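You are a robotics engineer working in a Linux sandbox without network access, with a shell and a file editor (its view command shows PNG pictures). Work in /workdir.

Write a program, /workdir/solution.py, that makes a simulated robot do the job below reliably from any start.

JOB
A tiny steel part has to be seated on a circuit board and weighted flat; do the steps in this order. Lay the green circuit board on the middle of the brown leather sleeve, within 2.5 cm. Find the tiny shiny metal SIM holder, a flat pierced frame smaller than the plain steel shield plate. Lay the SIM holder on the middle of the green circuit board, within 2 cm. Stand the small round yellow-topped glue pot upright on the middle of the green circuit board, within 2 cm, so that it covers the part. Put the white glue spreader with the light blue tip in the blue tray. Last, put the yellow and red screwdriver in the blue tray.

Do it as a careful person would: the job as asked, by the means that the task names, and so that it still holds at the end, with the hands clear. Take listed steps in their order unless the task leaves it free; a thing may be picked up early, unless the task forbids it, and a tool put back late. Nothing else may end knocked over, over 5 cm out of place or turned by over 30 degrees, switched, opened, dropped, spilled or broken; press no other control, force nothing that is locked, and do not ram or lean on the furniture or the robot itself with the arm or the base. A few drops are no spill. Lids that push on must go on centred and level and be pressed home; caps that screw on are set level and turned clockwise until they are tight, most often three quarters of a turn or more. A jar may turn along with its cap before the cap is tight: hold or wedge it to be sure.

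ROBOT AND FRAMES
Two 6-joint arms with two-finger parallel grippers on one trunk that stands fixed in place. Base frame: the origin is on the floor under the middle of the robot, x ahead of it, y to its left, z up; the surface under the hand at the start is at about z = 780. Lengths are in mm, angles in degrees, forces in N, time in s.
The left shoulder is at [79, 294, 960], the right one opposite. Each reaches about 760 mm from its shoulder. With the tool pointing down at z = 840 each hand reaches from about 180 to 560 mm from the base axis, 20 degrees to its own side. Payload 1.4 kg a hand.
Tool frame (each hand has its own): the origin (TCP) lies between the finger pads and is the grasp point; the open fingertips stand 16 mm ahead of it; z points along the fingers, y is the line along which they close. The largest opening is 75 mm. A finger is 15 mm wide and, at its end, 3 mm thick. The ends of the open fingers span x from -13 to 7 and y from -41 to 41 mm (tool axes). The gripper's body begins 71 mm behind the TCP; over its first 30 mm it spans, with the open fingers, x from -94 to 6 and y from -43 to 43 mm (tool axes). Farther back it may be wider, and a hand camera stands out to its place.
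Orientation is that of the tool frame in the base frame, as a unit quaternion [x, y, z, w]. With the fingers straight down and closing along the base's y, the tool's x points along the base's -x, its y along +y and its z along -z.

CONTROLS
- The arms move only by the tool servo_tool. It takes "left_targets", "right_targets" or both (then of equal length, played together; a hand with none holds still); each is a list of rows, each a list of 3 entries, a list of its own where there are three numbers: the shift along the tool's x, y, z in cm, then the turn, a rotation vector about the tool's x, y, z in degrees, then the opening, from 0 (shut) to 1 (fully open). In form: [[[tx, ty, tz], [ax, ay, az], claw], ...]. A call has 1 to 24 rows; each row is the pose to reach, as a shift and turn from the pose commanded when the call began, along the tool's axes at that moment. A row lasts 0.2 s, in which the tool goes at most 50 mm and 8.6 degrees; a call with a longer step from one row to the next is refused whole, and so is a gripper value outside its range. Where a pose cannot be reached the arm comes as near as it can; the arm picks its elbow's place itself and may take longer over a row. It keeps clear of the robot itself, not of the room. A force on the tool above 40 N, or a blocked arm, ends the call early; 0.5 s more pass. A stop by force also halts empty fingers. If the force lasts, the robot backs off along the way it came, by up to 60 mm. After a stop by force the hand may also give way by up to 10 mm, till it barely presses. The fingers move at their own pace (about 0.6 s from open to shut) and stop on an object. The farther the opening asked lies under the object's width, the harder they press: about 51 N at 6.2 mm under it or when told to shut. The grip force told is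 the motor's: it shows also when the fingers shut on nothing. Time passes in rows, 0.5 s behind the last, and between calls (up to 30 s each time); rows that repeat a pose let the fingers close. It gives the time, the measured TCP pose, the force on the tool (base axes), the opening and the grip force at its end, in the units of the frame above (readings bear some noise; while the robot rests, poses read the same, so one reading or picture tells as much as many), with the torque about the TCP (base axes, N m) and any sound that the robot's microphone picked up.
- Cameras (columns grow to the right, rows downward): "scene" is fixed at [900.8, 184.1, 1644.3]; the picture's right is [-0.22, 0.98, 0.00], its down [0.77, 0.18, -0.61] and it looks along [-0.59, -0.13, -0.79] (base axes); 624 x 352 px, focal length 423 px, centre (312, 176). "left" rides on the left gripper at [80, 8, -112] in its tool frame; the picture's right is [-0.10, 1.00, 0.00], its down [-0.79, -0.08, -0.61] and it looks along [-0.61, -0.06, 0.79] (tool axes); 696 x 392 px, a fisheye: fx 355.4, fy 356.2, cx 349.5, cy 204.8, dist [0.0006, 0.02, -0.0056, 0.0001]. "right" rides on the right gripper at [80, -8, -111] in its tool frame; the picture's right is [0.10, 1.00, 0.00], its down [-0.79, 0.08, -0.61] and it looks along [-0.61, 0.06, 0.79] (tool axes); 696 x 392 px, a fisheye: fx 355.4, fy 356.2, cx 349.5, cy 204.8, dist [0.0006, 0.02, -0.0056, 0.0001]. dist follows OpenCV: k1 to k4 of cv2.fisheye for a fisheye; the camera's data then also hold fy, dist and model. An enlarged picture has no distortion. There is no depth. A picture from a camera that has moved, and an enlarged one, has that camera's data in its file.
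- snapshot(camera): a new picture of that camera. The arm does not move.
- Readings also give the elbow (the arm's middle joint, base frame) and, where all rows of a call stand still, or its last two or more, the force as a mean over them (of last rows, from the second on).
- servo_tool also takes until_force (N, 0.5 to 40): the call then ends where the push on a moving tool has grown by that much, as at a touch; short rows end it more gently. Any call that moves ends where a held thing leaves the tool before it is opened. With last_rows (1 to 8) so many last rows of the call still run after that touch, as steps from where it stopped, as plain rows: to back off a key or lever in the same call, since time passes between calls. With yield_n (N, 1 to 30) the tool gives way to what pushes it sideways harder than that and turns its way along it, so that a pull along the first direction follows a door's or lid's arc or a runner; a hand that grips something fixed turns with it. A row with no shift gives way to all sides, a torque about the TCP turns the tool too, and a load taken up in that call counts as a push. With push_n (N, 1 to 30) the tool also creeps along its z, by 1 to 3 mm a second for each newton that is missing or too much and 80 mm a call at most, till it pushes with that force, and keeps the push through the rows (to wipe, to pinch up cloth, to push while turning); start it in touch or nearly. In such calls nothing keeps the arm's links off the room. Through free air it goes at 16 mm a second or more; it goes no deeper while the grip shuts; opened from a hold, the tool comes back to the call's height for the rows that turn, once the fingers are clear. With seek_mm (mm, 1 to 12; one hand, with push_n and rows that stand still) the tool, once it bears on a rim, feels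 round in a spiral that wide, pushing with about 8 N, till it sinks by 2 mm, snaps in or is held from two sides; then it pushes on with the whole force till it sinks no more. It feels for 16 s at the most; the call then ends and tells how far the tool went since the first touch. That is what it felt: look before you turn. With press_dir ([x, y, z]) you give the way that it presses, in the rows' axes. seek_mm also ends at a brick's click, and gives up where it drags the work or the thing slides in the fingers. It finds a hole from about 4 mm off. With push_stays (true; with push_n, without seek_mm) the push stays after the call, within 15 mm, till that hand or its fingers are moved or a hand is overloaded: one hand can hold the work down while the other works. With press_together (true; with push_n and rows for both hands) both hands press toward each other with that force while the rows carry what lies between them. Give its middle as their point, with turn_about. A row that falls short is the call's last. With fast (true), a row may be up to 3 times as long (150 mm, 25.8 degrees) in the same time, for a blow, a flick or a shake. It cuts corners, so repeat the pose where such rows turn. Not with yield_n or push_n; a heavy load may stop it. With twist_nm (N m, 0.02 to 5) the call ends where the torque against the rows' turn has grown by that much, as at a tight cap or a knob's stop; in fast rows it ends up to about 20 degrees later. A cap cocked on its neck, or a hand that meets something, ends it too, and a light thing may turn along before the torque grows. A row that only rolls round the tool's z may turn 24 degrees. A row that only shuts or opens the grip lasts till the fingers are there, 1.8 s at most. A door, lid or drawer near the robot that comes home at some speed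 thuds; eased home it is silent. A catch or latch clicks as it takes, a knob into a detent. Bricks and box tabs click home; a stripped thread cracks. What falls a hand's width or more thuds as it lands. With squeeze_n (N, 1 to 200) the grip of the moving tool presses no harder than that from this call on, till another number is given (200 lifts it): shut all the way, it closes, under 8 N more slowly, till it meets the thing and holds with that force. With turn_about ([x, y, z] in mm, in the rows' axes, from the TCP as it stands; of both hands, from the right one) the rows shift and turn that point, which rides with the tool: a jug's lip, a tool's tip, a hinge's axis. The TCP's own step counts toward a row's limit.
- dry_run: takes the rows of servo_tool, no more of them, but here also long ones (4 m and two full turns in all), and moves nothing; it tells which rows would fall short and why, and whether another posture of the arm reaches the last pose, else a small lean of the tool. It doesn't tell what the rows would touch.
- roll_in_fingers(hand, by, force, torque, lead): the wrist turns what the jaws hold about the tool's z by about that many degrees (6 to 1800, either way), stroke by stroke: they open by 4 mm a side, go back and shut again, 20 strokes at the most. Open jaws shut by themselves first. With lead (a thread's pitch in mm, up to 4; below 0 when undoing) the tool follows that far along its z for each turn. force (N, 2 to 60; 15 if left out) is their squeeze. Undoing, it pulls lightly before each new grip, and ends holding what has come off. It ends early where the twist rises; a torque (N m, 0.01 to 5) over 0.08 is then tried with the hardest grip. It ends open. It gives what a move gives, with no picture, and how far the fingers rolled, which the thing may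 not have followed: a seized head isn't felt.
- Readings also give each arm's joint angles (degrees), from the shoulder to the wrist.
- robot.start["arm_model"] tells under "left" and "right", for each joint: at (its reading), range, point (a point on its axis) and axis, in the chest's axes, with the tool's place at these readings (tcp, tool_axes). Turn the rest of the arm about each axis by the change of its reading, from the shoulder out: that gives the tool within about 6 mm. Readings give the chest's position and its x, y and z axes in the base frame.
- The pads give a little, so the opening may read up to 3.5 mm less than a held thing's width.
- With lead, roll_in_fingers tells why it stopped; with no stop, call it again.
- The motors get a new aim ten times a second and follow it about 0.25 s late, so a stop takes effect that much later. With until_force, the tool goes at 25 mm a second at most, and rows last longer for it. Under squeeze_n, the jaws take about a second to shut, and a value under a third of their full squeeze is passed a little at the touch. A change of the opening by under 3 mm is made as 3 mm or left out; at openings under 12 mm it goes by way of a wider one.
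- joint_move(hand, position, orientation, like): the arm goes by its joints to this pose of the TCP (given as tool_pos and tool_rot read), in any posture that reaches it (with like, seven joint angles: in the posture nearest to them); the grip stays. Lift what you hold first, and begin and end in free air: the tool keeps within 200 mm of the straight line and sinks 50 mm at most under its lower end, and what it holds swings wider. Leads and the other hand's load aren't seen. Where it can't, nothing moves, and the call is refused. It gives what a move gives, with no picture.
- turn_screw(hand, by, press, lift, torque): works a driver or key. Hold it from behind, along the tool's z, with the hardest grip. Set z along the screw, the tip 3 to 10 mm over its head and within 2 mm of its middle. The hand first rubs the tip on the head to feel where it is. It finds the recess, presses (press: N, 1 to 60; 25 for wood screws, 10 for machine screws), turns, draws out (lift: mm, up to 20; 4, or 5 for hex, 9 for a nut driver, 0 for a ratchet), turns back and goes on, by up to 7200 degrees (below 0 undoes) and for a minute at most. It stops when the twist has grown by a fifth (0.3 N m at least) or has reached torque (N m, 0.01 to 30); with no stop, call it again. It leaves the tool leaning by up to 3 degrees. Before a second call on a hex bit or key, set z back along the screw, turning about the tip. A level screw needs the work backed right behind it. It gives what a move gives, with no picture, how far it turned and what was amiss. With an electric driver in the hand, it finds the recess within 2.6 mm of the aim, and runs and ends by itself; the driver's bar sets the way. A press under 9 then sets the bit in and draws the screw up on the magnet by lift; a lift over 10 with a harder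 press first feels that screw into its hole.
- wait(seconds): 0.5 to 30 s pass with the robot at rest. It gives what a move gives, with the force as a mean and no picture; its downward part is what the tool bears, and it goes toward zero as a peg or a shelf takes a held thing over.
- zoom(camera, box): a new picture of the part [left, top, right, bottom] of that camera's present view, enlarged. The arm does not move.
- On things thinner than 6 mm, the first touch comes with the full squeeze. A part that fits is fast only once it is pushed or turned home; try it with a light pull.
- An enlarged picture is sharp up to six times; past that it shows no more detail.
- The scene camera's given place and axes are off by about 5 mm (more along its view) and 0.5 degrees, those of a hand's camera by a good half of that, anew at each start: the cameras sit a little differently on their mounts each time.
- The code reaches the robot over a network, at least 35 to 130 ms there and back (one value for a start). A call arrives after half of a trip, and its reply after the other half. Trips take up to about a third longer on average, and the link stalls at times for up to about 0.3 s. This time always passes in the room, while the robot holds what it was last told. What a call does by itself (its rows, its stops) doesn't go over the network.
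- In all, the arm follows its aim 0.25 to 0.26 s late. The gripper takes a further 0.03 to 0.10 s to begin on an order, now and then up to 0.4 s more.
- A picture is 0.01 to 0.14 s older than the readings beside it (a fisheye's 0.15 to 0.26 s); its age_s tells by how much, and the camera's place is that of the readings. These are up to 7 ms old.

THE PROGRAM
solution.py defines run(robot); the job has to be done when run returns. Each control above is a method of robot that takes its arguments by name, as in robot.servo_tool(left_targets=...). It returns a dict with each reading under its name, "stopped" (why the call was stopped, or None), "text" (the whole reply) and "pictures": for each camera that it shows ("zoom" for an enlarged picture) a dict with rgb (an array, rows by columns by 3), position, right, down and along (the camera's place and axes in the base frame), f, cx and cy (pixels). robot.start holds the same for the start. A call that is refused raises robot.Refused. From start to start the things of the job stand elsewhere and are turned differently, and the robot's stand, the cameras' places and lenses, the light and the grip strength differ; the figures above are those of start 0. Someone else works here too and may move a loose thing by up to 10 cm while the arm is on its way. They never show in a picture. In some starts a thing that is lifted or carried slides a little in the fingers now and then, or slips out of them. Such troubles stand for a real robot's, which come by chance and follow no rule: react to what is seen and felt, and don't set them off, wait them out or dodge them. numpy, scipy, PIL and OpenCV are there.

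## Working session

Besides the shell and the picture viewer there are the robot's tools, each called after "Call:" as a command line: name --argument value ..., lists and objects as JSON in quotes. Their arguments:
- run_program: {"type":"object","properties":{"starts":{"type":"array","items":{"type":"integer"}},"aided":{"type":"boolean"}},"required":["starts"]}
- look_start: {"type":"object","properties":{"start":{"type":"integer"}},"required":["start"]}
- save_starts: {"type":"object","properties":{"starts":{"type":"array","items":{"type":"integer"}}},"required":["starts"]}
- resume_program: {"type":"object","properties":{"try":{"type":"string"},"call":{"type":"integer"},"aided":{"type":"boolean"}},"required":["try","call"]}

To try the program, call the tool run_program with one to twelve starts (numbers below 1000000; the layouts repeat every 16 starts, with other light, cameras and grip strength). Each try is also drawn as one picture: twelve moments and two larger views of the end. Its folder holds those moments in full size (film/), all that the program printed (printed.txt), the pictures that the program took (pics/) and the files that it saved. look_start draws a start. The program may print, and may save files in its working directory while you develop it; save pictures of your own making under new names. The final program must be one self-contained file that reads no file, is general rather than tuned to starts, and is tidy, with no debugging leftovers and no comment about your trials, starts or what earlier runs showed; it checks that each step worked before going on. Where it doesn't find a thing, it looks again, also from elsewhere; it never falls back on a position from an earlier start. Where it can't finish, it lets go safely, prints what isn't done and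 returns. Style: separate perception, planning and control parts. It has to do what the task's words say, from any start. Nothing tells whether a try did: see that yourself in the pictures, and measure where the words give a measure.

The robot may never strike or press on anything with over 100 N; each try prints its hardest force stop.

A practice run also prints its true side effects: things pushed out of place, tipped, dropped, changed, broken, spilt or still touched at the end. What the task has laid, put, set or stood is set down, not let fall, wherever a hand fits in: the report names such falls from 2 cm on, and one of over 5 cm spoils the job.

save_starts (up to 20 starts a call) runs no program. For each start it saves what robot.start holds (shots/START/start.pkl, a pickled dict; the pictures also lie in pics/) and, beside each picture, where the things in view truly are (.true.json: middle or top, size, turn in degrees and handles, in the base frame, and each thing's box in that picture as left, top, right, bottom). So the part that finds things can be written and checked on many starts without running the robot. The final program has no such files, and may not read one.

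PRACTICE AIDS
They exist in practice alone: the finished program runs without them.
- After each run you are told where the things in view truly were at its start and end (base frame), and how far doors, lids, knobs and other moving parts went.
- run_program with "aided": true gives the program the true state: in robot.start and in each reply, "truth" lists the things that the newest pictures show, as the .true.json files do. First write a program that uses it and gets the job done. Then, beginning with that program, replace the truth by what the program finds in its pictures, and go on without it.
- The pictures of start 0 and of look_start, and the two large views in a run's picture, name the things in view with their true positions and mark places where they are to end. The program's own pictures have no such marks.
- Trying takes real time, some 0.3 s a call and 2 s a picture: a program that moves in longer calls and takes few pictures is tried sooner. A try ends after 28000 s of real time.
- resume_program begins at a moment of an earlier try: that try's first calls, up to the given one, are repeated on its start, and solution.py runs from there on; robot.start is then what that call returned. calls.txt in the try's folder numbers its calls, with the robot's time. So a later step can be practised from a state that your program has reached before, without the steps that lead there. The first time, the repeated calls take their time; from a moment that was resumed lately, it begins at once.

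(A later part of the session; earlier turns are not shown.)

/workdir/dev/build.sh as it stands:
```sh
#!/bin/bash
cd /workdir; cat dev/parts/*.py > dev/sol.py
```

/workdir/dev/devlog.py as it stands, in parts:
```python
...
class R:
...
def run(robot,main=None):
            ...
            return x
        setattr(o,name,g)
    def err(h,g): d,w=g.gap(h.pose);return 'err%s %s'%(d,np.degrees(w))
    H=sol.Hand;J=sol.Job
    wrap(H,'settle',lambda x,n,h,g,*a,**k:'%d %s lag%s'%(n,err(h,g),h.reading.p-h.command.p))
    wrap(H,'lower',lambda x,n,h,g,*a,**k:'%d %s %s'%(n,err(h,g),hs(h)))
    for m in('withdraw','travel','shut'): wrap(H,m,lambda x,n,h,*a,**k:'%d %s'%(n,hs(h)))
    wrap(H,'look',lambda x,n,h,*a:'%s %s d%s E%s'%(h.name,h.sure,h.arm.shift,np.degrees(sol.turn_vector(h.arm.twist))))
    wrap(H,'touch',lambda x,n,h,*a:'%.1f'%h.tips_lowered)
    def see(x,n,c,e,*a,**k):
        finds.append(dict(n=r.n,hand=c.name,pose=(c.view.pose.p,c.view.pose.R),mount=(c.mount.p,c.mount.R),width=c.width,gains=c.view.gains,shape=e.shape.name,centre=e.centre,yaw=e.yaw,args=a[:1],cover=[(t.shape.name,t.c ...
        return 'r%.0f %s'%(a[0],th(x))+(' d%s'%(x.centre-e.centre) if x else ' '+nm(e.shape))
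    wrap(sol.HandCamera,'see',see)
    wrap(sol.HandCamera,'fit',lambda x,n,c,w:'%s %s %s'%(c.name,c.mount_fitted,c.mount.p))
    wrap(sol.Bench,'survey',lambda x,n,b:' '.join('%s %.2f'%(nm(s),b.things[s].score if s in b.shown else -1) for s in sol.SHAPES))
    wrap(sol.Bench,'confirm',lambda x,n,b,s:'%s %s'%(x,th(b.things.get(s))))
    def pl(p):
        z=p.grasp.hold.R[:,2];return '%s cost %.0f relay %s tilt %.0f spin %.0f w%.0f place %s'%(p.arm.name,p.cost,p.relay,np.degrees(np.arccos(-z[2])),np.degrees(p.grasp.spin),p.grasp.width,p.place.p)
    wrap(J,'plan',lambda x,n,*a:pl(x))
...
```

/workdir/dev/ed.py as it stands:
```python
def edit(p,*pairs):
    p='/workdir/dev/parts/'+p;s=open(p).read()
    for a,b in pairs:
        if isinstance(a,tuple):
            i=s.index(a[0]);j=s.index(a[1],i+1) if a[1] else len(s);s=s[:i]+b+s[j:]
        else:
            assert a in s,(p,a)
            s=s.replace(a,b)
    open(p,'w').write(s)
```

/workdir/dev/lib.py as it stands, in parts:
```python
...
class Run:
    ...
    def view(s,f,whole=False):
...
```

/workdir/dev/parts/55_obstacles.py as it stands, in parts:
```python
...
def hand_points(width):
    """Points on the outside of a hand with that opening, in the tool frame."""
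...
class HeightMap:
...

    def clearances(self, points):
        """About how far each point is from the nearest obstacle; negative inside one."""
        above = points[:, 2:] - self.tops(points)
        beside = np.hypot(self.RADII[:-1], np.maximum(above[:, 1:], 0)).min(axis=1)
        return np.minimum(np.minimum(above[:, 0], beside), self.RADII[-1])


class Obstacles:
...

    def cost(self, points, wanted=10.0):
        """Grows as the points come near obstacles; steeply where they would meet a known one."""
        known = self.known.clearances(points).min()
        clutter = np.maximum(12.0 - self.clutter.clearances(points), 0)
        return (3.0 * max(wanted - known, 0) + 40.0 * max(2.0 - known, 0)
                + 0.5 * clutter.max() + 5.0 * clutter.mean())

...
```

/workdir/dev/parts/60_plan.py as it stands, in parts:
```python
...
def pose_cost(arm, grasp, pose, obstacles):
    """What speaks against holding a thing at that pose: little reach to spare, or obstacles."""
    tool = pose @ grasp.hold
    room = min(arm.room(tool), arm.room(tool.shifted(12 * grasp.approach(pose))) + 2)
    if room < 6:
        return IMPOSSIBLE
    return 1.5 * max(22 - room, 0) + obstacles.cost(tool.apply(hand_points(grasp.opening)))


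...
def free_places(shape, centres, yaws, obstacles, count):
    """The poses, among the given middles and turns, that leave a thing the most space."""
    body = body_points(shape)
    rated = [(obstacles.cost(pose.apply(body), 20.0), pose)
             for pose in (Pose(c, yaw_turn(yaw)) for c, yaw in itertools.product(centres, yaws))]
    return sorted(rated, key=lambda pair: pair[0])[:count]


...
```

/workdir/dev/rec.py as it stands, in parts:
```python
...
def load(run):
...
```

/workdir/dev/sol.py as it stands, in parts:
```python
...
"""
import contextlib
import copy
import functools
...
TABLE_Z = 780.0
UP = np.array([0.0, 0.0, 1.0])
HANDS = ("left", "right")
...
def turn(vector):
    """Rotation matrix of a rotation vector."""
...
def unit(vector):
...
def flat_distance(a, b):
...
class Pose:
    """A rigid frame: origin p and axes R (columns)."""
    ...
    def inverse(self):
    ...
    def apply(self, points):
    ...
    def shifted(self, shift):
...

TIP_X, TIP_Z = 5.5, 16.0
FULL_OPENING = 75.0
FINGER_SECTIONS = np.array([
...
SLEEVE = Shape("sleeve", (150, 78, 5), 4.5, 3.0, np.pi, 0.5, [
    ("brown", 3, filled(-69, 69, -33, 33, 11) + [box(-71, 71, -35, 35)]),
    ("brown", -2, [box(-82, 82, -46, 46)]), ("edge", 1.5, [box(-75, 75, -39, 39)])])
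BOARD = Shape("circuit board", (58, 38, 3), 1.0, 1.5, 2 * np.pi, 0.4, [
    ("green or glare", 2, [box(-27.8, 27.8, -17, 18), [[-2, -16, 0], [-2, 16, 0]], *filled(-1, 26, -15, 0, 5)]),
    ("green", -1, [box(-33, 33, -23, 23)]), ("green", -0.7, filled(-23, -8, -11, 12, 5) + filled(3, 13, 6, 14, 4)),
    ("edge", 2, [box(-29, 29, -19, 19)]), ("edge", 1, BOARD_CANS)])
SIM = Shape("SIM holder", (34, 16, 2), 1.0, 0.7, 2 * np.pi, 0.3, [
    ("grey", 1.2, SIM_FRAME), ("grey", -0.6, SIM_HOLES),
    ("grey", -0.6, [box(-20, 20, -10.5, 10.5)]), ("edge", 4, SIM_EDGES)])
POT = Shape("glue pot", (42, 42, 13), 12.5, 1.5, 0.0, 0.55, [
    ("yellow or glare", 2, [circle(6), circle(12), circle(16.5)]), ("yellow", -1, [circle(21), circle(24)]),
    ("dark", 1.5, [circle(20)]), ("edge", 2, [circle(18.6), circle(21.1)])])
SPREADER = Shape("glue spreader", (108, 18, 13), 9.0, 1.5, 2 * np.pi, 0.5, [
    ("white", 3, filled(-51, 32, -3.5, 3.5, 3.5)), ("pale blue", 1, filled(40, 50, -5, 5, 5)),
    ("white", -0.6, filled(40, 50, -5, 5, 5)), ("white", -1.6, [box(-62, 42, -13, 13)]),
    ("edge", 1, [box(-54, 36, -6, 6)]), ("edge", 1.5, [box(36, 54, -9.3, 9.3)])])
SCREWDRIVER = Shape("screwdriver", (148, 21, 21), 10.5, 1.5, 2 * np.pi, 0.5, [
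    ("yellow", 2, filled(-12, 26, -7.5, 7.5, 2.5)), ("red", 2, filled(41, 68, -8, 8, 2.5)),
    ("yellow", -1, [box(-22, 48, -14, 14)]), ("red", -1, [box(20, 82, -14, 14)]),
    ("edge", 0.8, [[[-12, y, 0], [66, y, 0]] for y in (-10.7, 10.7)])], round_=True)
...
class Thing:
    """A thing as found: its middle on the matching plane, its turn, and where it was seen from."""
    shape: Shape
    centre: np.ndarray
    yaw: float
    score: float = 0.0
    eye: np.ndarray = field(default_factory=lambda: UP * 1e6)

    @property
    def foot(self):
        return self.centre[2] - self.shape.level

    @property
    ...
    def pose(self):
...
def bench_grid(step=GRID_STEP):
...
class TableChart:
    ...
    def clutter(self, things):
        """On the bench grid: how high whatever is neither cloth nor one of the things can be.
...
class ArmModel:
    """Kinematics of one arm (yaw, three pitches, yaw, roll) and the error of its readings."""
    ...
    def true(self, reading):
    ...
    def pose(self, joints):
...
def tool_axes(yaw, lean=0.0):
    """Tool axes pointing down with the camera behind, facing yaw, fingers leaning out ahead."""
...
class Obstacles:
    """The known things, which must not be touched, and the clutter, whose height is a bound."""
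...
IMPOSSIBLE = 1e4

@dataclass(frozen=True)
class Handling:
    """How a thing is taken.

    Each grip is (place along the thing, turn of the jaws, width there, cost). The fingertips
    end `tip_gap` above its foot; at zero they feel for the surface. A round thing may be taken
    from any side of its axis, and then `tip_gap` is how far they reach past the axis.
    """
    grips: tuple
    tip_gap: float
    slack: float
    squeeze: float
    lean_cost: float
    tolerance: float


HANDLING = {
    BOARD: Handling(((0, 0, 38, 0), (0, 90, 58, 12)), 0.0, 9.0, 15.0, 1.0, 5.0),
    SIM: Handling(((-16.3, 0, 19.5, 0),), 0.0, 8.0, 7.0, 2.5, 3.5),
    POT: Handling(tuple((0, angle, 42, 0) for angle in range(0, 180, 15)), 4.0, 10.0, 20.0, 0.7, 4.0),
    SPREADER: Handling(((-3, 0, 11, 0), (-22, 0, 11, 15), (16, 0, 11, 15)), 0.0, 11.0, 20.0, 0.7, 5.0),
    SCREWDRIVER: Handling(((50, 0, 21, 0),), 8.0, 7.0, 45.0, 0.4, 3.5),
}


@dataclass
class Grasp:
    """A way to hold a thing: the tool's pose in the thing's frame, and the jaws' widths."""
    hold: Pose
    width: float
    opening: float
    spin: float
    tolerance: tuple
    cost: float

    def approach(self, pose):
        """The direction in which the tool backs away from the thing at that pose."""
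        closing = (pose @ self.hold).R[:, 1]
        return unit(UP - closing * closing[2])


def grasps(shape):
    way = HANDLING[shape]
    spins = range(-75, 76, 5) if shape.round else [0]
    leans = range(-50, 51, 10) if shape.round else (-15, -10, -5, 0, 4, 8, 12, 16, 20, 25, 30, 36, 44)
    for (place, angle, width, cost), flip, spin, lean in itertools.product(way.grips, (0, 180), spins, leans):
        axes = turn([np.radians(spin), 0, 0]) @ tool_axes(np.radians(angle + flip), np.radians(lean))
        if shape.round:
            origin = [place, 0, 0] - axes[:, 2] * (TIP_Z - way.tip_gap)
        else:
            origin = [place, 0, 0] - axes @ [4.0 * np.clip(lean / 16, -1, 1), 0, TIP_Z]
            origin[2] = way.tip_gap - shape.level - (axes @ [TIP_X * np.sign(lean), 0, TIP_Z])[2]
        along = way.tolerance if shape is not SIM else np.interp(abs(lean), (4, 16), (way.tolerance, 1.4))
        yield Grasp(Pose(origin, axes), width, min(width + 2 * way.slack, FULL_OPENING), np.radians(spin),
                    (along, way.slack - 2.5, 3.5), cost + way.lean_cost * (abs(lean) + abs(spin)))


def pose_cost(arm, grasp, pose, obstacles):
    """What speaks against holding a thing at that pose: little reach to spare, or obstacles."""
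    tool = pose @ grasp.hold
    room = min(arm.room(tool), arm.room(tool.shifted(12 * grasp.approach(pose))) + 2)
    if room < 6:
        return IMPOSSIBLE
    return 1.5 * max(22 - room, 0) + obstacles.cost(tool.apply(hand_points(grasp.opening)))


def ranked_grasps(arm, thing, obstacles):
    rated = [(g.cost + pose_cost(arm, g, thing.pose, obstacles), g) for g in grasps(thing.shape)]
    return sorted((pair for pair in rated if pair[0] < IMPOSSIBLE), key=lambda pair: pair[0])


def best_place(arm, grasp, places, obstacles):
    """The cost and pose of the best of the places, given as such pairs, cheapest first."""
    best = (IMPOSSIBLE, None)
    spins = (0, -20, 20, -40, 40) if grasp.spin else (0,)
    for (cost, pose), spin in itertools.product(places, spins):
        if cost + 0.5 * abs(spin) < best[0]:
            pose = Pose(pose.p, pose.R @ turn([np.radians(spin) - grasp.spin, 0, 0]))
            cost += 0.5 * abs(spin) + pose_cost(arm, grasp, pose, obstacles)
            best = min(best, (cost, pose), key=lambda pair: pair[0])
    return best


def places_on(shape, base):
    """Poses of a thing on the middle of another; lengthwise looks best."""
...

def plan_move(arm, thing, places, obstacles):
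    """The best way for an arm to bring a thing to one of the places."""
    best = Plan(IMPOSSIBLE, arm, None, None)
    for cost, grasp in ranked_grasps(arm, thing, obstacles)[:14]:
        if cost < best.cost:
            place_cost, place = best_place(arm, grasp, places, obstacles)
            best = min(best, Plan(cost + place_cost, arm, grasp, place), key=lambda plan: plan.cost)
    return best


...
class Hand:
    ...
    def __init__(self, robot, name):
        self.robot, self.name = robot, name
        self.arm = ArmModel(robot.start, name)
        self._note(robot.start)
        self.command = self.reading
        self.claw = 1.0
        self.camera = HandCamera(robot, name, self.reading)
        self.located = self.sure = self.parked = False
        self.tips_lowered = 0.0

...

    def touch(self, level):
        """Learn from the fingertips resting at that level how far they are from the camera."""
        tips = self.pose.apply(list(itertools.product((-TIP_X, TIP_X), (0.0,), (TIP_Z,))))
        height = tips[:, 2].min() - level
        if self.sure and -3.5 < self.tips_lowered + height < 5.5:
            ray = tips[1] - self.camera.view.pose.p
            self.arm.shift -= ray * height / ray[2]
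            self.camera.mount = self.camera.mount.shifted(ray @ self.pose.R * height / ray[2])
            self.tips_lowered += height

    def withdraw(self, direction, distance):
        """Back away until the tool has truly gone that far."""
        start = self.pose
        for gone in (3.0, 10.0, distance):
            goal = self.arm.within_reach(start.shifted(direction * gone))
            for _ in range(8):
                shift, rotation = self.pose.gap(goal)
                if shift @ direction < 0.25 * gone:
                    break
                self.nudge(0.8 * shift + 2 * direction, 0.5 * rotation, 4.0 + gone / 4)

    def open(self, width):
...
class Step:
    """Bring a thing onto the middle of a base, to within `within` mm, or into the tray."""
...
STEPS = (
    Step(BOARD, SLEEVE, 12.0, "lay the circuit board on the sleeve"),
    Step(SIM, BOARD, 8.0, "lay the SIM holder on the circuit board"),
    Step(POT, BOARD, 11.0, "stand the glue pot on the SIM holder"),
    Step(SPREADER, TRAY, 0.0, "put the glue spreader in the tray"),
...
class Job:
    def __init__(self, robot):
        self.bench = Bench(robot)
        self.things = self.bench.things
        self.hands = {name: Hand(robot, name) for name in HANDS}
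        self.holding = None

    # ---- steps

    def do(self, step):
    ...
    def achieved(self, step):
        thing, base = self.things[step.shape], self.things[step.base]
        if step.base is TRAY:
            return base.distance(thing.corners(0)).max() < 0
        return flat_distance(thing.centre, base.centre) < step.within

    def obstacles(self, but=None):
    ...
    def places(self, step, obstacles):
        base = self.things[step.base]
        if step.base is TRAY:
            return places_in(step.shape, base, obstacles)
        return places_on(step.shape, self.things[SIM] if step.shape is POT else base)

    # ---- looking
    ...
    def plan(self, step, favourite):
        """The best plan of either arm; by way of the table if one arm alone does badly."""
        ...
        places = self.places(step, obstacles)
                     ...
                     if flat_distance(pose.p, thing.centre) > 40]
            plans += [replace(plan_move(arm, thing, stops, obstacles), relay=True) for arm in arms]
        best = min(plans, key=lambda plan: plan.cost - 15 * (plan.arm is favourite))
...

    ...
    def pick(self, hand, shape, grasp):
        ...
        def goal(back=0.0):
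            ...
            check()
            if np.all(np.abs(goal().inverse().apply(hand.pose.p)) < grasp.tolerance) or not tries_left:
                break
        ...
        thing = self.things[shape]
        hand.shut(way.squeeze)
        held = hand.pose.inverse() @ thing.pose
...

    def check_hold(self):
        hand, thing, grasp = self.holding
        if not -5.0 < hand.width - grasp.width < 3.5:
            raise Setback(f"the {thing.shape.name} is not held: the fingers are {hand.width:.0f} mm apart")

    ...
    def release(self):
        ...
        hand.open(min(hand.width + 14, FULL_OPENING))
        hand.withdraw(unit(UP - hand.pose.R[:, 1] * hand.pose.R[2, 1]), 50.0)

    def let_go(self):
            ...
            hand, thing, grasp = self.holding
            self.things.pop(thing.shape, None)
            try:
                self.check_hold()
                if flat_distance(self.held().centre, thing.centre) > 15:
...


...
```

```bash
cd /workdir; python - <<'E'
import sys;sys.path.insert(0,'/workdir/dev')
from ed import edit
edit('30_gripper.py',("TIP_X, TIP_Z = 5.5, 16.0\n","TIP_Z = 16.0\nTIP_CORNERS = np.array([[-5.5, 0.0, TIP_Z], [7.0, 0.0, TIP_Z]])\n"))
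edit('70_hand.py',(('    def touch(self','    def withdraw('),'''    def touch(self, level):
        """Learn from the fingertips resting at that level how far they are from the camera."""
        tips = self.pose.apply(TIP_CORNERS)
        ray = unit(tips[1] - self.camera.view.pose.p)
        farther = (level - tips[:, 2].min()) / ray[2]
        if self.sure and -4.5 < self.tips_farther + farther < 7.5:
            self.arm.shift += ray * farther
            self.camera.mount = self.camera.mount.shifted(-farther * ray @ self.pose.R)
            self.tips_farther += farther

'''),("self.tips_lowered = 0.0","self.tips_farther = 0.0"))
edit('60_plan.py',(('@dataclass(frozen=True)\nclass Handling','def pose_cost('),'''@dataclass(frozen=True)
class Grip:
    """A kind of hold on a thing: where along it, with the jaws how turned, how wide and how hard.

    The open jaws leave `slack` on each side and may miss the place by `tolerance`. Their tips
    end `tip_gap` above the thing's foot; at zero they feel for the surface. A round thing may
    be taken from any side of its axis, and then `tip_gap` is how far they reach past the axis.
    """
    place: float
    angle: float
    width: float
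    squeeze: float
    slack: float
    tolerance: float
    tip_gap: float = 0.0
    cost: float = 0.0
    lean_cost: float = 0.7
    leans: tuple = (-15, -10, -5, 0, 4, 8, 12, 16, 20, 25, 30, 36, 44)


GRIPS = {
    BOARD: (Grip(0, 0, 38, 15, 9, 5, lean_cost=1.0), Grip(0, 90, 58, 15, 9, 5, cost=12, lean_cost=1.0)),
    SIM: (Grip(-16.3, 0, 19.5, 8, 8, 2.5, lean_cost=2.0, leans=(-5, 0, 4, 8, 12)),
          Grip(-16.3, 0, 19.5, 7, 8, 1.4, cost=40, lean_cost=1.5, leans=(16, 20, 25)),
          Grip(-2, 0, 16, 5, 9, 4, cost=40, lean_cost=0.3, leans=(25, 30, 36, 44))),
    POT: tuple(Grip(0, angle, 42, 20, 10, 4, tip_gap=4) for angle in range(0, 180, 15)),
    SPREADER: tuple(Grip(place, 0, 11, 20, 11, 5, cost=cost) for place, cost in ((-3, 0), (-22, 15), (16, 15))),
    SCREWDRIVER: (Grip(50, 0, 21, 45, 7, 3.5, tip_gap=8, lean_cost=0.4, leans=tuple(range(-50, 51, 10))),),
}


@dataclass
class Grasp:
    """A grip with the tool's pose in the thing's frame."""
    grip: Grip
    hold: Pose
    spin: float
    cost: float

    @property
    def opening(self):
        return min(self.grip.width + 2 * self.grip.slack, FULL_OPENING)

    def approach(self, pose):
        """The direction in which the tool backs away from the thing at that pose."""
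        return way_out(pose @ self.hold)


def way_out(tool):
    """The steepest direction in which the fingers slide off what is between them."""
    closing = tool.R[:, 1]
    return unit(UP - closing * closing[2])


def grasps(shape):
    for grip, flip, spin in itertools.product(GRIPS[shape], (0, 180), range(-75, 76, 5) if shape.round else [0]):
        for lean in grip.leans:
            axes = turn([np.radians(spin), 0, 0]) @ tool_axes(np.radians(grip.angle + flip), np.radians(lean))
            if shape.round:
                origin = [grip.place, 0, 0] - axes[:, 2] * (TIP_Z - grip.tip_gap)
            else:
                origin = [grip.place, 0, 0] - axes @ [np.interp(lean, (-16, 16), (-4.0, 5.3)), 0, TIP_Z]
                origin[2] = grip.tip_gap - shape.level - (TIP_CORNERS @ axes[2]).min()
            yield Grasp(grip, Pose(origin, axes), np.radians(spin),
                        grip.cost + grip.lean_cost * (abs(lean) + abs(spin)))


'''),
(('def ranked_grasps','def best_place'),'''def ranked_grasps(arm, thing, obstacles, failures):
    """Costs and grasps, cheapest first; a grip costs more for each time that it failed this arm."""
    rated = [(g.cost + 20 * failures[arm, g.grip] + pose_cost(arm, g, thing.pose, obstacles), g)
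             for g in grasps(thing.shape)]
    return sorted((pair for pair in rated if pair[0] < IMPOSSIBLE), key=lambda pair: pair[0])


'''),
("def plan_move(arm, thing, places, obstacles):","def plan_move(arm, thing, places, obstacles, failures):"),
("ranked_grasps(arm, thing, obstacles)[:14]","ranked_grasps(arm, thing, obstacles, failures)[:14]"))
edit('10_geometry.py',("import contextlib\n","import collections\nimport contextlib\n"))
edit('80_job.py',
("plan_move(arm, thing, places, obstacles)","plan_move(arm, thing, places, obstacles, self.failures)"),
("plans += [replace(plan_move(arm, thing, stops, obstacles), relay=True) for arm in arms]","plans += [replace(plan_move(arm, thing, stops, obstacles, self.failures), relay=True) for arm in arms]"),
("        self.holding = None\n\n    # ---- steps","        self.holding = None\n        self.failures = collections.Counter()\n\n    # ---- steps"),
("        way = HANDLING[shape]\n","        grip = grasp.grip\n"),
("way.tip_gap","grip.tip_gap"),("way.squeeze","grip.squeeze"),
("            if np.all(np.abs(goal().inverse().apply(hand.pose.p)) < grasp.tolerance) or not tries_left:","            miss = np.abs(goal().inverse().apply(hand.pose.p))\n            if np.all(miss < (grip.tolerance, grip.slack - 2.5, 3.5)) or not tries_left:"),
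("hand.width - grasp.width","hand.width - grasp.grip.width"),
("unit(UP - hand.pose.R[:, 1] * hand.pose.R[2, 1])","way_out(hand.pose)"),
("            self.things.pop(thing.shape, None)\n            try:","            self.things.pop(thing.shape, None)\n            self.failures[hand.arm, grasp.grip] += 1\n            try:"),
("Step(BOARD, SLEEVE, 12.0,","Step(BOARD, SLEEVE, 15.0,"),("Step(SIM, BOARD, 8.0,","Step(SIM, BOARD, 13.0,"),("Step(POT, BOARD, 11.0,","Step(POT, BOARD, 15.0,"),
('''        return flat_distance(thing.centre, base.centre) < step.within
''','''        covering = step.shape is not POT or flat_distance(thing.centre, self.things[SIM].centre) < 9
        return covering and flat_distance(thing.centre, base.centre) < step.within
'''),
('''        return places_on(step.shape, self.things[SIM] if step.shape is POT else base)
''','''        if step.shape is POT:
            part = self.things[SIM]
            base = replace(part, centre=part.centre + 0.25 * (base.centre - part.centre) * [1, 1, 0])
        return places_on(step.shape, base)
'''))
s=open('/workdir/dev/devlog.py').read()
s=s.replace("h.tips_lowered","h.tips_farther").replace("p.grasp.width","p.grasp.grip.width")
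open('/workdir/dev/devlog.py','w').write(s)
E
dev/build.sh; cp dev/wrapper.py solution.py; python -m pyflakes dev/sol.py 2>&1 | head; grep -n "HANDLING\|PAD_END\|TIP_X" dev/sol.py; cat > dev/plans.py <<'E'
import sys;sys.path.insert(0,'/workdir/dev')
from lib import *
import collections
def truth(k):
    T=json.load(open(glob.glob(f'/workdir/shots/{k}/pics/*scene.true.json')[0]));return T if isinstance(T,list) else T['things']
if __name__=='__main__':
  for k in (3,5,11,12,14):
    s=pickle.load(open(f'/workdir/shots/{k}/start.pkl','rb'));T=truth(k)
    t=[x for x in T if 'sim' in x['name']][0];b=[x for x in T if 'sleeve' in x['name']][0]
    th=Thing(SIM,np.array([*t['centre'][:2],781.]),np.radians(t['yaw']+90));ba=Thing(BOARD,np.array([*b['centre'][:2],786.]),np.radians(b['yaw']))
    z=np.zeros(bench_grid().shape[:2]);ob=Obstacles([ba],z,z>0,None)
    for h in HANDS:
        p=plan_move(ArmModel(s,h),th,places_on(SIM,ba),ob,collections.Counter())
        print(k,h,round(p.cost),p.grasp and (p.grasp.grip.width,round(np.degrees(np.arccos(-p.grasp.hold.R[2,2])))))
E
python dev/plans.py
```

```text
python3.13: No module named pyflakes
3 left 133 (16, 44)
3 right 133 (16, 44)
5 left 126 (19.5, 12)
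5 right 10000 None
11 left 133 (16, 44)
11 right 135 (16, 44)
12 left 129 (19.5, 0)
12 right 151 (16, 44)
14 left 133 (16, 44)
14 right 131 (19.5, 0)
```

```bash
cd /workdir; python - <<'E'
import sys;sys.path.insert(0,'/workdir/dev')
from ed import edit
edit('55_obstacles.py',
('''    def clearances(self, points):
        """About how far each point is from the nearest obstacle; negative inside one."""
        above = points[:, 2:] - self.tops(points)
''','''    def clearances(self, points, floor):
        """About how far each point is from the nearest obstacle that rises above the floor."""
        tops = self.tops(points)
        above = points[:, 2:] - tops * (tops > floor + 0.5)
'''),
("def cost(self, points, wanted=10.0):","def cost(self, points, floor, wanted=10.0):"),
("self.known.clearances(points)","self.known.clearances(points, floor)"),("self.clutter.clearances(points)","self.clutter.clearances(points, floor)"))
edit('60_plan.py',
("    return 1.5 * max(22 - room, 0) + obstacles.cost(tool.apply(hand_points(grasp.opening)))","    points = tool.apply(hand_points(grasp.opening))\n    return 1.5 * max(22 - room, 0) + obstacles.cost(points, pose.p[2] - grasp.shape.level)"),
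("    grip: Grip\n","    shape: Shape\n    grip: Grip\n"),("yield Grasp(grip,","yield Grasp(shape, grip,"),
("obstacles.cost(pose.apply(body), 20.0)","obstacles.cost(pose.apply(body), TABLE_Z, 20.0)"),
("cost=40, lean_cost=0.3,","cost=28, lean_cost=0.7,"))
E
dev/build.sh; python dev/plans.py
```

```text
3 left 46 (16, 25)
3 right 56 (16, 36)
5 left 25 (19.5, 12)
5 right 10000 None
11 left 46 (16, 25)
11 right 57 (16, 36)
12 left 19 (19.5, 0)
12 right 76 (16, 44)
14 left 46 (16, 25)
14 right 21 (19.5, 0)
```

Call:
run_program --starts '[27,14,3,7]' --aided true

```text
start 27: the program ran to its end; ended at 1007 s after 1038 calls; force stops 0; side effects: none; picture: runs/014_start27/film.png
truly, at the start (base frame, mm): green circuit board middle [406.0, 300.0, 781.0], turned 176.0 degrees; brown leather phone sleeve middle [499.0, 127.0, 782.0], turned -82.0 degrees; sim holder middle [518.0, 11.0, 781.0], turned 90.0 degrees; screen glue pot middle [359.0, 243.0, 786.0], turned -2.0 degrees; glue spreader middle [318.0, -37.0, 786.0], turned 108.0 degrees; parts tray top [420.0, -270.0, 783.0], turned 0.0 degrees; yellow and red screwdriver middle [688.0, 7.0, 808.0], turned -75.0 degrees; black circuit board middle [420.0, -200.0, 785.0], turned 5.0 degrees; parts tray middle [420.0, -270.0, 800.0], turned 0.0 degrees; spare phone battery middle [420.0, -320.0, 786.0], turned 2.0 degrees; mobile phone middle [597.0, -126.0, 784.0], turned 2.0 degrees; remote last key middle [627.0, -30.0, 797.0], slid to -0.0 (shut 0.0, open 1.0); remote number zero key middle [625.0, -14.0, 797.0], slid to -0.0 (shut 0.0, open 1.0); spare phone battery middle [600.0, -244.0, 782.0], turned -88.0 degrees; remote list key middle [623.0, 2.0, 797.0], slid to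 -0.0 (shut 0.0, open 1.0); remote number nine key middle [638.0, -28.0, 797.0], slid to -0.0 (shut 0.0, open 1.0)
truly, at the end (base frame, mm): green circuit board middle [500.0, 125.0, 786.0], turned -112.0 degrees; brown leather phone sleeve middle [499.0, 127.0, 782.0], turned -82.0 degrees; sim holder middle [500.0, 126.0, 789.0], turned 158.0 degrees; screen glue pot middle [509.0, 130.0, 796.0], turned 16.0 degrees; glue spreader middle [430.0, -248.0, 790.0], turned -2.0 degrees; parts tray top [420.0, -270.0, 783.0], turned 0.0 degrees; yellow and red screwdriver middle [381.0, -540.0, 790.0], turned 0.0 degrees; spare phone battery middle [420.0, -320.0, 786.0], turned 2.0 degrees; parts tray middle [420.0, -270.0, 800.0], turned 0.0 degrees; black circuit board middle [420.0, -200.0, 785.0], turned 5.0 degrees
truly, parts that move: remote last key slides from 0 (shut) to 1 (open) mm: -0 at the start, -0 to -0 on the way, -0 at the end; remote number zero key slides from 0 (shut) to 1 (open) mm: -0 at the start, -0 to -0 on the way, -0 at the end; remote list key slides from 0 (shut) to 1 (open) mm: -0 at the start, -0 to -0 on the way, -0 at the end; remote number nine key slides from 0 (shut) to 1 (open) mm: -0 at the start, -0 to -0 on the way, -0 at the end; charger start key slides from 0 (shut) to 2 (open) mm: -0 at the start, -0 to -0 on the way, -0 at the end; heating plate dial turns from 0 (shut) to 270 (open) degrees: 0 at the start, 0 to 0 on the way, 0 at the end; cell tester slider slides from 0 (shut) to 4 (open) mm: -0 at the start, -0 to -0 on the way, -0 at the end; tweezers upper leg turns from 0 (shut) to 3 (open) degrees: -0 at the start, -0 to -0 on the way, -0 at the end
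done: lay the circuit board on the sleeve
done: lay the SIM holder on the circuit board
done: stand the glue pot on the SIM holder
done: put the glue spreader in the tray
not done: put the screwdriver in the tray

start 14: the program ran to its end; ended at 445 s after 482 calls; force stops 0; side effects: none; picture: runs/014_start14/film.png
truly, at the start (base frame, mm): green circuit board middle [549.0, 370.0, 781.0], turned -92.0 degrees; brown leather phone sleeve middle [474.0, 38.0, 782.0], turned -35.0 degrees; sim holder middle [468.0, -76.0, 781.0], turned 26.0 degrees; screen glue pot middle [350.0, 305.0, 786.0], turned -87.0 degrees; glue spreader middle [332.0, -40.0, 786.0], turned -47.0 degrees; parts tray top [420.0, -320.0, 783.0], turned 0.0 degrees; yellow and red screwdriver middle [688.0, -43.0, 808.0], turned -75.0 degrees; black circuit board middle [420.0, -250.0, 785.0], turned 5.0 degrees; parts tray middle [420.0, -320.0, 800.0], turned 0.0 degrees; spare phone battery middle [420.0, -370.0, 786.0], turned 2.0 degrees; mobile phone middle [597.0, -176.0, 784.0], turned 2.0 degrees; white corner bracket middle [595.0, 14.0, 781.0], turned -90.0 degrees; spare phone battery middle [600.0, -294.0, 782.0], turned -88.0 degrees; heating plate dial middle [586.0, 323.0, 811.0], turned to 0.0 degrees (shut 0.0, open 270.0); charger start key middle [573.0, -413.0, 797.0], slid to -0.0 (shut 0.0, open 2.0); tweezers upper leg middle [669.0, 1.0, 784.0], turned to -0.0 degrees (shut 0.0, open 3.0)
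truly, at the end (base frame, mm): green circuit board middle [473.0, 38.0, 786.0], turned 70.0 degrees; brown leather phone sleeve middle [474.0, 38.0, 782.0], turned -35.0 degrees; screen glue pot middle [473.0, 37.0, 796.0], turned -15.0 degrees; glue spreader middle [392.0, -305.0, 790.0], turned -1.0 degrees; parts tray top [420.0, -320.0, 783.0], turned 0.0 degrees; yellow and red screwdriver middle [484.0, -356.0, 794.0], turned 89.0 degrees; spare phone battery middle [420.0, -370.0, 786.0], turned 2.0 degrees; parts tray middle [420.0, -320.0, 800.0], turned 0.0 degrees; black circuit board middle [420.0, -250.0, 785.0], turned 5.0 degrees; heating plate dial middle [586.0, 323.0, 811.0], turned to 0.0 degrees (shut 0.0, open 270.0); spare phone battery middle [600.0, -294.0, 782.0], turned -88.0 degrees
truly, parts that move: heating plate dial turns from 0 (shut) to 270 (open) degrees: 0 at the start, 0 to 0 on the way, 0 at the end; charger start key slides from 0 (shut) to 2 (open) mm: -0 at the start, -0 to -0 on the way, -0 at the end; tweezers upper leg turns from 0 (shut) to 3 (open) degrees: -0 at the start, -0 to -0 on the way, -0 at the end; cell tester slider slides from 0 (shut) to 4 (open) mm: -0 at the start, -0 to -0 on the way, -0 at the end; remote list key slides from 0 (shut) to 1 (open) mm: -0 at the start, -0 to -0 on the way, -0 at the end; remote number seven key slides from 0 (shut) to 1 (open) mm: -0 at the start, -0 to -0 on the way, -0 at the end; remote number zero key slides from 0 (shut) to 1 (open) mm: -0 at the start, -0 to -0 on the way, -0 at the end; remote number four key slides from 0 (shut) to 1 (open) mm: -0 at the start, -0 to -0 on the way, -0 at the end
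lay the circuit board on the sleeve: the circuit board is not where it was
done: lay the circuit board on the sleeve
done: lay the SIM holder on the circuit board
done: stand the glue pot on the SIM holder
done: put the glue spreader in the tray
done: put the screwdriver in the tray

start 3: the program ran to its end; ended at 566 s after 583 calls; force stops 0; side effects: none; picture: runs/014_start3/film.png
truly, at the start (base frame, mm): green circuit board middle [441.0, 351.0, 781.0], turned -77.0 degrees; brown leather phone sleeve middle [443.0, 179.0, 782.0], turned -166.0 degrees; sim holder middle [493.0, -30.0, 781.0], turned -179.0 degrees; screen glue pot middle [328.0, 278.0, 786.0], turned 121.0 degrees; glue spreader middle [354.0, -41.0, 786.0], turned -80.0 degrees; parts tray top [420.0, -270.0, 783.0], turned 0.0 degrees; yellow and red screwdriver middle [688.0, 7.0, 808.0], turned -75.0 degrees; black circuit board middle [420.0, -200.0, 785.0], turned 5.0 degrees; parts tray middle [420.0, -270.0, 800.0], turned 0.0 degrees; spare phone battery middle [420.0, -320.0, 786.0], turned 2.0 degrees; mobile phone middle [597.0, -126.0, 784.0], turned 2.0 degrees; white corner bracket middle [595.0, 63.0, 781.0], turned -90.0 degrees; heating plate dial middle [586.0, 373.0, 811.0], turned to 0.0 degrees (shut 0.0, open 270.0); spare phone battery middle [600.0, -244.0, 782.0], turned -88.0 degrees
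truly, at the end (base frame, mm): green circuit board middle [446.0, 183.0, 786.0], turned 13.0 degrees; brown leather phone sleeve middle [443.0, 182.0, 782.0], turned -166.0 degrees; screen glue pot middle [440.0, 173.0, 795.0], turned 131.0 degrees; glue spreader middle [476.0, -229.0, 790.0], turned 90.0 degrees; parts tray top [420.0, -270.0, 783.0], turned 0.0 degrees; yellow and red screwdriver middle [354.0, -290.0, 794.0], turned 89.0 degrees; spare phone battery middle [420.0, -320.0, 786.0], turned 2.0 degrees; parts tray middle [420.0, -270.0, 800.0], turned 0.0 degrees; black circuit board middle [420.0, -200.0, 785.0], turned 5.0 degrees; charger start key middle [573.0, -363.0, 797.0], slid to -0.0 (shut 0.0, open 2.0)
truly, parts that move: heating plate dial turns from 0 (shut) to 270 (open) degrees: 0 at the start, 0 to 0 on the way, 0 at the end; charger start key slides from 0 (shut) to 2 (open) mm: -0 at the start, -0 to -0 on the way, -0 at the end; cell tester slider slides from 0 (shut) to 4 (open) mm: -0 at the start, -0 to -0 on the way, -0 at the end; remote list key slides from 0 (shut) to 1 (open) mm: -0 at the start, -0 to -0 on the way, -0 at the end; remote number zero key slides from 0 (shut) to 1 (open) mm: -0 at the start, -0 to -0 on the way, -0 at the end; remote last key slides from 0 (shut) to 1 (open) mm: -0 at the start, -0 to -0 on the way, -0 at the end; remote number eight key slides from 0 (shut) to 1 (open) mm: -0 at the start, -0 to -0 on the way, -0 at the end; remote number seven key slides from 0 (shut) to 1 (open) mm: -0 at the start, -0 to -0 on the way, -0 at the end
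done: lay the circuit board on the sleeve
lay the SIM holder on the circuit board: stopped in row 3 (left hand): the held thing left the tool; the commanded pose is now the measured one
done: lay the SIM holder on the circuit board
done: stand the glue pot on the SIM holder
done: put the glue spreader in the tray
done: put the screwdriver in the tray

start 7: the program ran to its end; ended at 484 s after 503 calls; force stops 0; side effects: none; picture: runs/014_start7/film.png
truly, at the start (base frame, mm): green circuit board middle [484.0, 428.0, 781.0], turned 52.0 degrees; brown leather phone sleeve middle [351.0, 297.0, 782.0], turned 98.0 degrees; sim holder middle [435.0, 9.0, 781.0], turned -161.0 degrees; screen glue pot middle [348.0, 429.0, 786.0], turned -27.0 degrees; glue spreader middle [349.0, 109.0, 786.0], turned -69.0 degrees; parts tray top [420.0, -220.0, 783.0], turned 0.0 degrees; yellow and red screwdriver middle [688.0, 57.0, 808.0], turned -75.0 degrees; black circuit board middle [420.0, -150.0, 785.0], turned 5.0 degrees; parts tray middle [420.0, -220.0, 800.0], turned 0.0 degrees; spare phone battery middle [420.0, -270.0, 786.0], turned 2.0 degrees; mobile phone middle [597.0, -76.0, 784.0], turned 2.0 degrees; white corner bracket middle [595.0, 113.0, 781.0], turned -90.0 degrees; spare phone battery middle [600.0, -194.0, 782.0], turned -88.0 degrees; heating plate dial middle [586.0, 423.0, 811.0], turned to 0.0 degrees (shut 0.0, open 270.0); charger start key middle [573.0, -313.0, 797.0], slid to -0.0 (shut 0.0, open 2.0)
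truly, at the end (base frame, mm): brown leather phone sleeve middle [351.0, 297.0, 782.0], turned 98.0 degrees; screen glue pot middle [358.0, 284.0, 796.0], turned 168.0 degrees; glue spreader middle [478.0, -217.0, 790.0], turned -90.0 degrees; parts tray top [418.0, -220.0, 783.0], turned 0.0 degrees; yellow and red screwdriver middle [351.0, -229.0, 794.0], turned -92.0 degrees; spare phone battery middle [418.0, -270.0, 786.0], turned 2.0 degrees; parts tray middle [418.0, -220.0, 800.0], turned 0.0 degrees; black circuit board middle [418.0, -150.0, 785.0], turned 5.0 degrees; charger start key middle [573.0, -313.0, 797.0], slid to -0.0 (shut 0.0, open 2.0); cell tester middle [605.0, 315.0, 794.0], turned -90.0 degrees; cell tester slider middle [623.0, 343.0, 807.0], slid to -0.0 (shut 0.0, open 4.0)
truly, parts that move: heating plate dial turns from 0 (shut) to 270 (open) degrees: 0 at the start, 0 to 0 on the way, 0 at the end; charger start key slides from 0 (shut) to 2 (open) mm: -0 at the start, -0 to -0 on the way, -0 at the end; cell tester slider slides from 0 (shut) to 4 (open) mm: -0 at the start, -0 to -0 on the way, -0 at the end; tweezers upper leg turns from 0 (shut) to 3 (open) degrees: -0 at the start, -0 to -0 on the way, -0 at the end; remote number zero key slides from 0 (shut) to 1 (open) mm: -0 at the start, -0 to -0 on the way, -0 at the end; remote list key slides from 0 (shut) to 1 (open) mm: -0 at the start, -0 to -0 on the way, -0 at the end; remote last key slides from 0 (shut) to 1 (open) mm: -0 at the start, -0 to -0 on the way, -0 at the end; remote number eight key slides from 0 (shut) to 1 (open) mm: -0 at the start, -0 to -0 on the way, -0 at the end
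done: lay the circuit board on the sleeve
done: lay the SIM holder on the circuit board
done: stand the glue pot on the SIM holder
done: put the glue spreader in the tray
done: put the screwdriver in the tray
```

```bash
cd /workdir
awk '/SIM holder on the circuit board True/{p=1} p' runs/014_start27/trace.txt | grep -v "^[0-9]* [0-9s/]* settle" | cut -c1-175 | head -62
```

```text
187 175s/357 do ======== lay the SIM holder on the circuit board True
187 175s/357 confirm True pot [346.8 238.3 792.5] y0 s0.93 T[359 243 786] y-2 t0
187 175s/357 confirm True board [493.1 119.5 786. ] y-111 s0.78 T[500 125 786] y-112 t0
187 175s/357 plan left cost 0 relay False tilt 0 spin 0 w42 place [494.4 120.2 802.5]
188 184s/364 travel 1 p[350.2 238.6 867.3] lag[2.8 0.3 3.3] F[0 1 2] w74.9 f0.0
190 185s/367 look left True d[-8.6 -1.   0.7] E[-3.9 -0.2  0.3]
191 185s/368 see r16 pot [348.8 238.7 792.5] y0 s0.91 T[359 243 786] y-2 t0 d[2.  0.5 0. ]
191 185s/368 plan left cost 0 relay False tilt 0 spin 0 w42 place [494.4 120.2 802.5]
196 192s/376 look left True d[-9.1 -3.3 -1.2] E[-4.2  0.2  0.4]
197 192s/377 see r16 pot [349.1 238.6 792.5] y0 s0.91 T[359 243 786] y-2 t0 d[ 0.4 -0.2  0. ]
202 198s/384 look left True d[-8.8 -3.4 -1.5] E[-4.2  0.2  0.4]
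203 198s/386 see r16 pot [349.3 238.4 792.5] y0 s0.90 T[359 243 786] y-2 t0 d[ 0.2 -0.2  0. ]
205 202s/391 shut 2 p[348.5 238.8 798.8] lag[1.3 0.4 3.1] F[-1 -1  1] w41.0 f16.6
210 209s/401 withdraw 5 p[348.3 238.1 819.5] lag[-3.3 -1.1 -4.1] F[ 3  0 -2] w41.0 f16.1
211 212s/408 travel 1 p[517.  131.6 837.6] lag[ 0.3  2.2 -1.2] F[-4  2 -1] w41.0 f16.0
216 217s/416 look left True d[-4.2 -3.9  0.6] E[-3.7 -2.1 -0.1]
217 217s/418 see r16 board [493.5 119.3 786. ] y-111 s0.79 T[500 125 786] y-112 t0 d[ 0.4 -0.2  0. ]
225 227s/434 look left True d[-5.  -3.5 -4.9] E[-4.2 -1.7 -0.1]
226 227s/435 see r12 pot [494.  118.4 815.3] y0 s0.84 T[499 123 809] y20 t0 d[0.2 0.  0. ]
238 240s/457 lower 12 err[ 0.8 -0.2 -3.2] [-0.  -0.1 -0. ] p[494.3 119.6 805.6] lag[ 2.8 -1.4 11.9] F[-4  1  3] w41.3 f17.0
244 248s/466 withdraw 5 p[491.9 121.  840.8] lag[-2.5  0.9 -6.2] F[-3  1 -2] w55.2 f0.1
246 249s/469 look left True d[-5.5 -4.8 -4.2] E[-4.  -1.8  0.2]
247 249s/470 see r16 pot [493.8 118.6 802.5] y22 s0.89 T[500 124 796] y20 t2 d[-1.5 -1.3  0. ]
248 254s/475 travel 1 p[217.3 413.8 975.4] lag[ 2.6 -1.5 -0.4] F[4 2 2] w74.9 f0.0
273 254s/487 survey tray 0.46 sleeve 0.94 board 0.75 holder 0.39 pot 0.92 spread 0.78 screwd 0.96
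273 254s/487 confirm True pot [493.8 118.2 802.5] y22 s0.92 T[500 124 796] y20 t2
273 254s/487 confirm True board [493.3 119.7 786. ] y-111 s0.75 T[500 125 786] y-112 t0
273 254s/487 plan left cost 0 relay False tilt 0 spin 0 w42 place [503.1 124.8 802.5]
274 265s/496 travel 1 p[495.1 119.2 878.7] lag[0.8 0.5 4.7] F[-7  1  0] w74.9 f0.1
277 266s/500 look left True d[-5.2 -2.9 -3.6] E[-3.7 -2.6 -0.3]
278 266s/502 see r16 pot [493.7 118.6 802.5] y0 s0.89 T[500 124 796] y20 t2 d[-0.1  0.3  0. ]
278 266s/502 plan left cost 0 relay False tilt 0 spin 0 w42 place [503.1 124.8 802.5]
283 274s/510 look left True d[-6.2 -3.9 -4.9] E[-3.3 -3.1 -0. ]
284 274s/512 see r16 pot [493.7 118.6 802.5] y0 s0.89 T[500 124 796] y20 t2 d[0. 0. 0.]
291 281s/520 look left True d[-6.1 -4.7 -5.1] E[-3.3 -3.1 -0. ]
292 281s/521 see r16 pot [493.9 118.7 802.5] y0 s0.86 T[500 124 796] y20 t2 d[0.1 0.1 0. ]
294 287s/529 shut 2 p[492.7 119.  807.2] lag[ 0.  -0.5  3.6] F[ 5 -1  2] w41.0 f16.5
299 292s/540 withdraw 5 p[491.1 119.4 825.6] lag[-3.8 -0.9 -9.3] F[10 -3 -2] w41.0 f16.5
300 294s/542 travel 1 p[521.1 140.7 837.3] lag[-0.4 -0.2  0.1] F[-5  0  0] w41.0 f16.1
306 299s/554 look left True d[-8.3 -5.6 -5.7] E[-3.5 -2.   0.1]
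307 299s/555 see r16 board [491.8 118.6 786. ] y-112 s0.69 T[500 125 786] y-112 t0 d[-1.5 -1.1  0. ]
313 308s/568 look left True d[-5.4 -4.7 -1.7] E[-3.  -2.4  0. ]
314 308s/570 see r12 pot [505.3 125.1 822.7] y0 s0.82 T[512 132 812] y16 t3 d[ 0.  -0.2  0. ]
322 319s/587 lower 8 err[ 0.4 -0.1  3. ] [-0.3 -0.  -0.2] p[502.6 124.2 810.2] lag[ 0.9  0.3 11.6] F[-2  0  3] w41.0 f16.1
328 325s/594 withdraw 5 p[504.7 124.1 858.4] lag[-0.6  1.1 -5.3] F[-2  1 -1] w55.0 f0.0
330 326s/596 look left True d[-5.9 -5.5 -0.6] E[-2.9 -2.4  0. ]
331 326s/597 see r16 pot [504.4 124.4 802.5] y0 s0.83 T[509 130 796] y16 t2 d[ 1.3 -0.1  0. ]
332 331s/601 travel 1 p[218.  414.1 978.9] lag[ 3.7 -0.5 -0.5] F[3 1 1] w74.9 f0.0
357 332s/613 survey tray 0.46 sleeve 0.94 board 0.53 holder -1.00 pot 0.91 spread 0.79 screwd 0.96
357 332s/613 confirm True pot [502.6 125.  802.5] y0 s0.91 T[509 130 796] y16 t2
357 332s/613 confirm True board [493.  119.5 786. ] y-111 s0.53 T[500 125 786] y-112 t0
357 332s/613 do ======== stand the glue pot on the SIM holder True
357 332s/613 confirm True spread [303.8 -48.7 789. ] y109 s0.79 T[318 -37 786] y108 t0
357 332s/613 confirm True tray [ 407.8 -285.   820. ] y1 s0.46 T[ 420 -270  800] y0 t0
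357 332s/614 plan right cost 21 relay False tilt 0 spin 0 w11 place [ 423.6 -260.8  792. ]
358 344s/623 travel 1 p[306.2 -50.2 864.3] lag[1.7 0.7 4.3] F[0 0 2] w74.9 f0.2
360 345s/626 look right True d[ -9.5 -11.9   4. ] E[ 0.5  0.7 -1.5]
361 345s/627 see r16 spread [307.1 -43.6 789. ] y108 s0.85 T[318 -37 786] y108 t0 d[3.4 5.1 0. ]
361 345s/628 plan right cost 21 relay False tilt 0 spin 0 w11 place [ 423.6 -260.8  792. ]
366 353s/635 look right True d[ -9.8 -11.6   3. ] E[ 0.6  0.6 -1.9]
366 353s/635 see r16 spread [306.8 -43.8 789. ] y108 s0.83 T[318 -37 786] y108 t0 d[-0.4 -0.2  0. ]
374 362s/647 lower 6 err[-0.1 -0.2  3.6] [-0.  -0.1 -0.1] p[307.4 -46.2 799.6] lag[ 0.2  1.6 11.4] F[1 3 6] w32.4 f0.0
```

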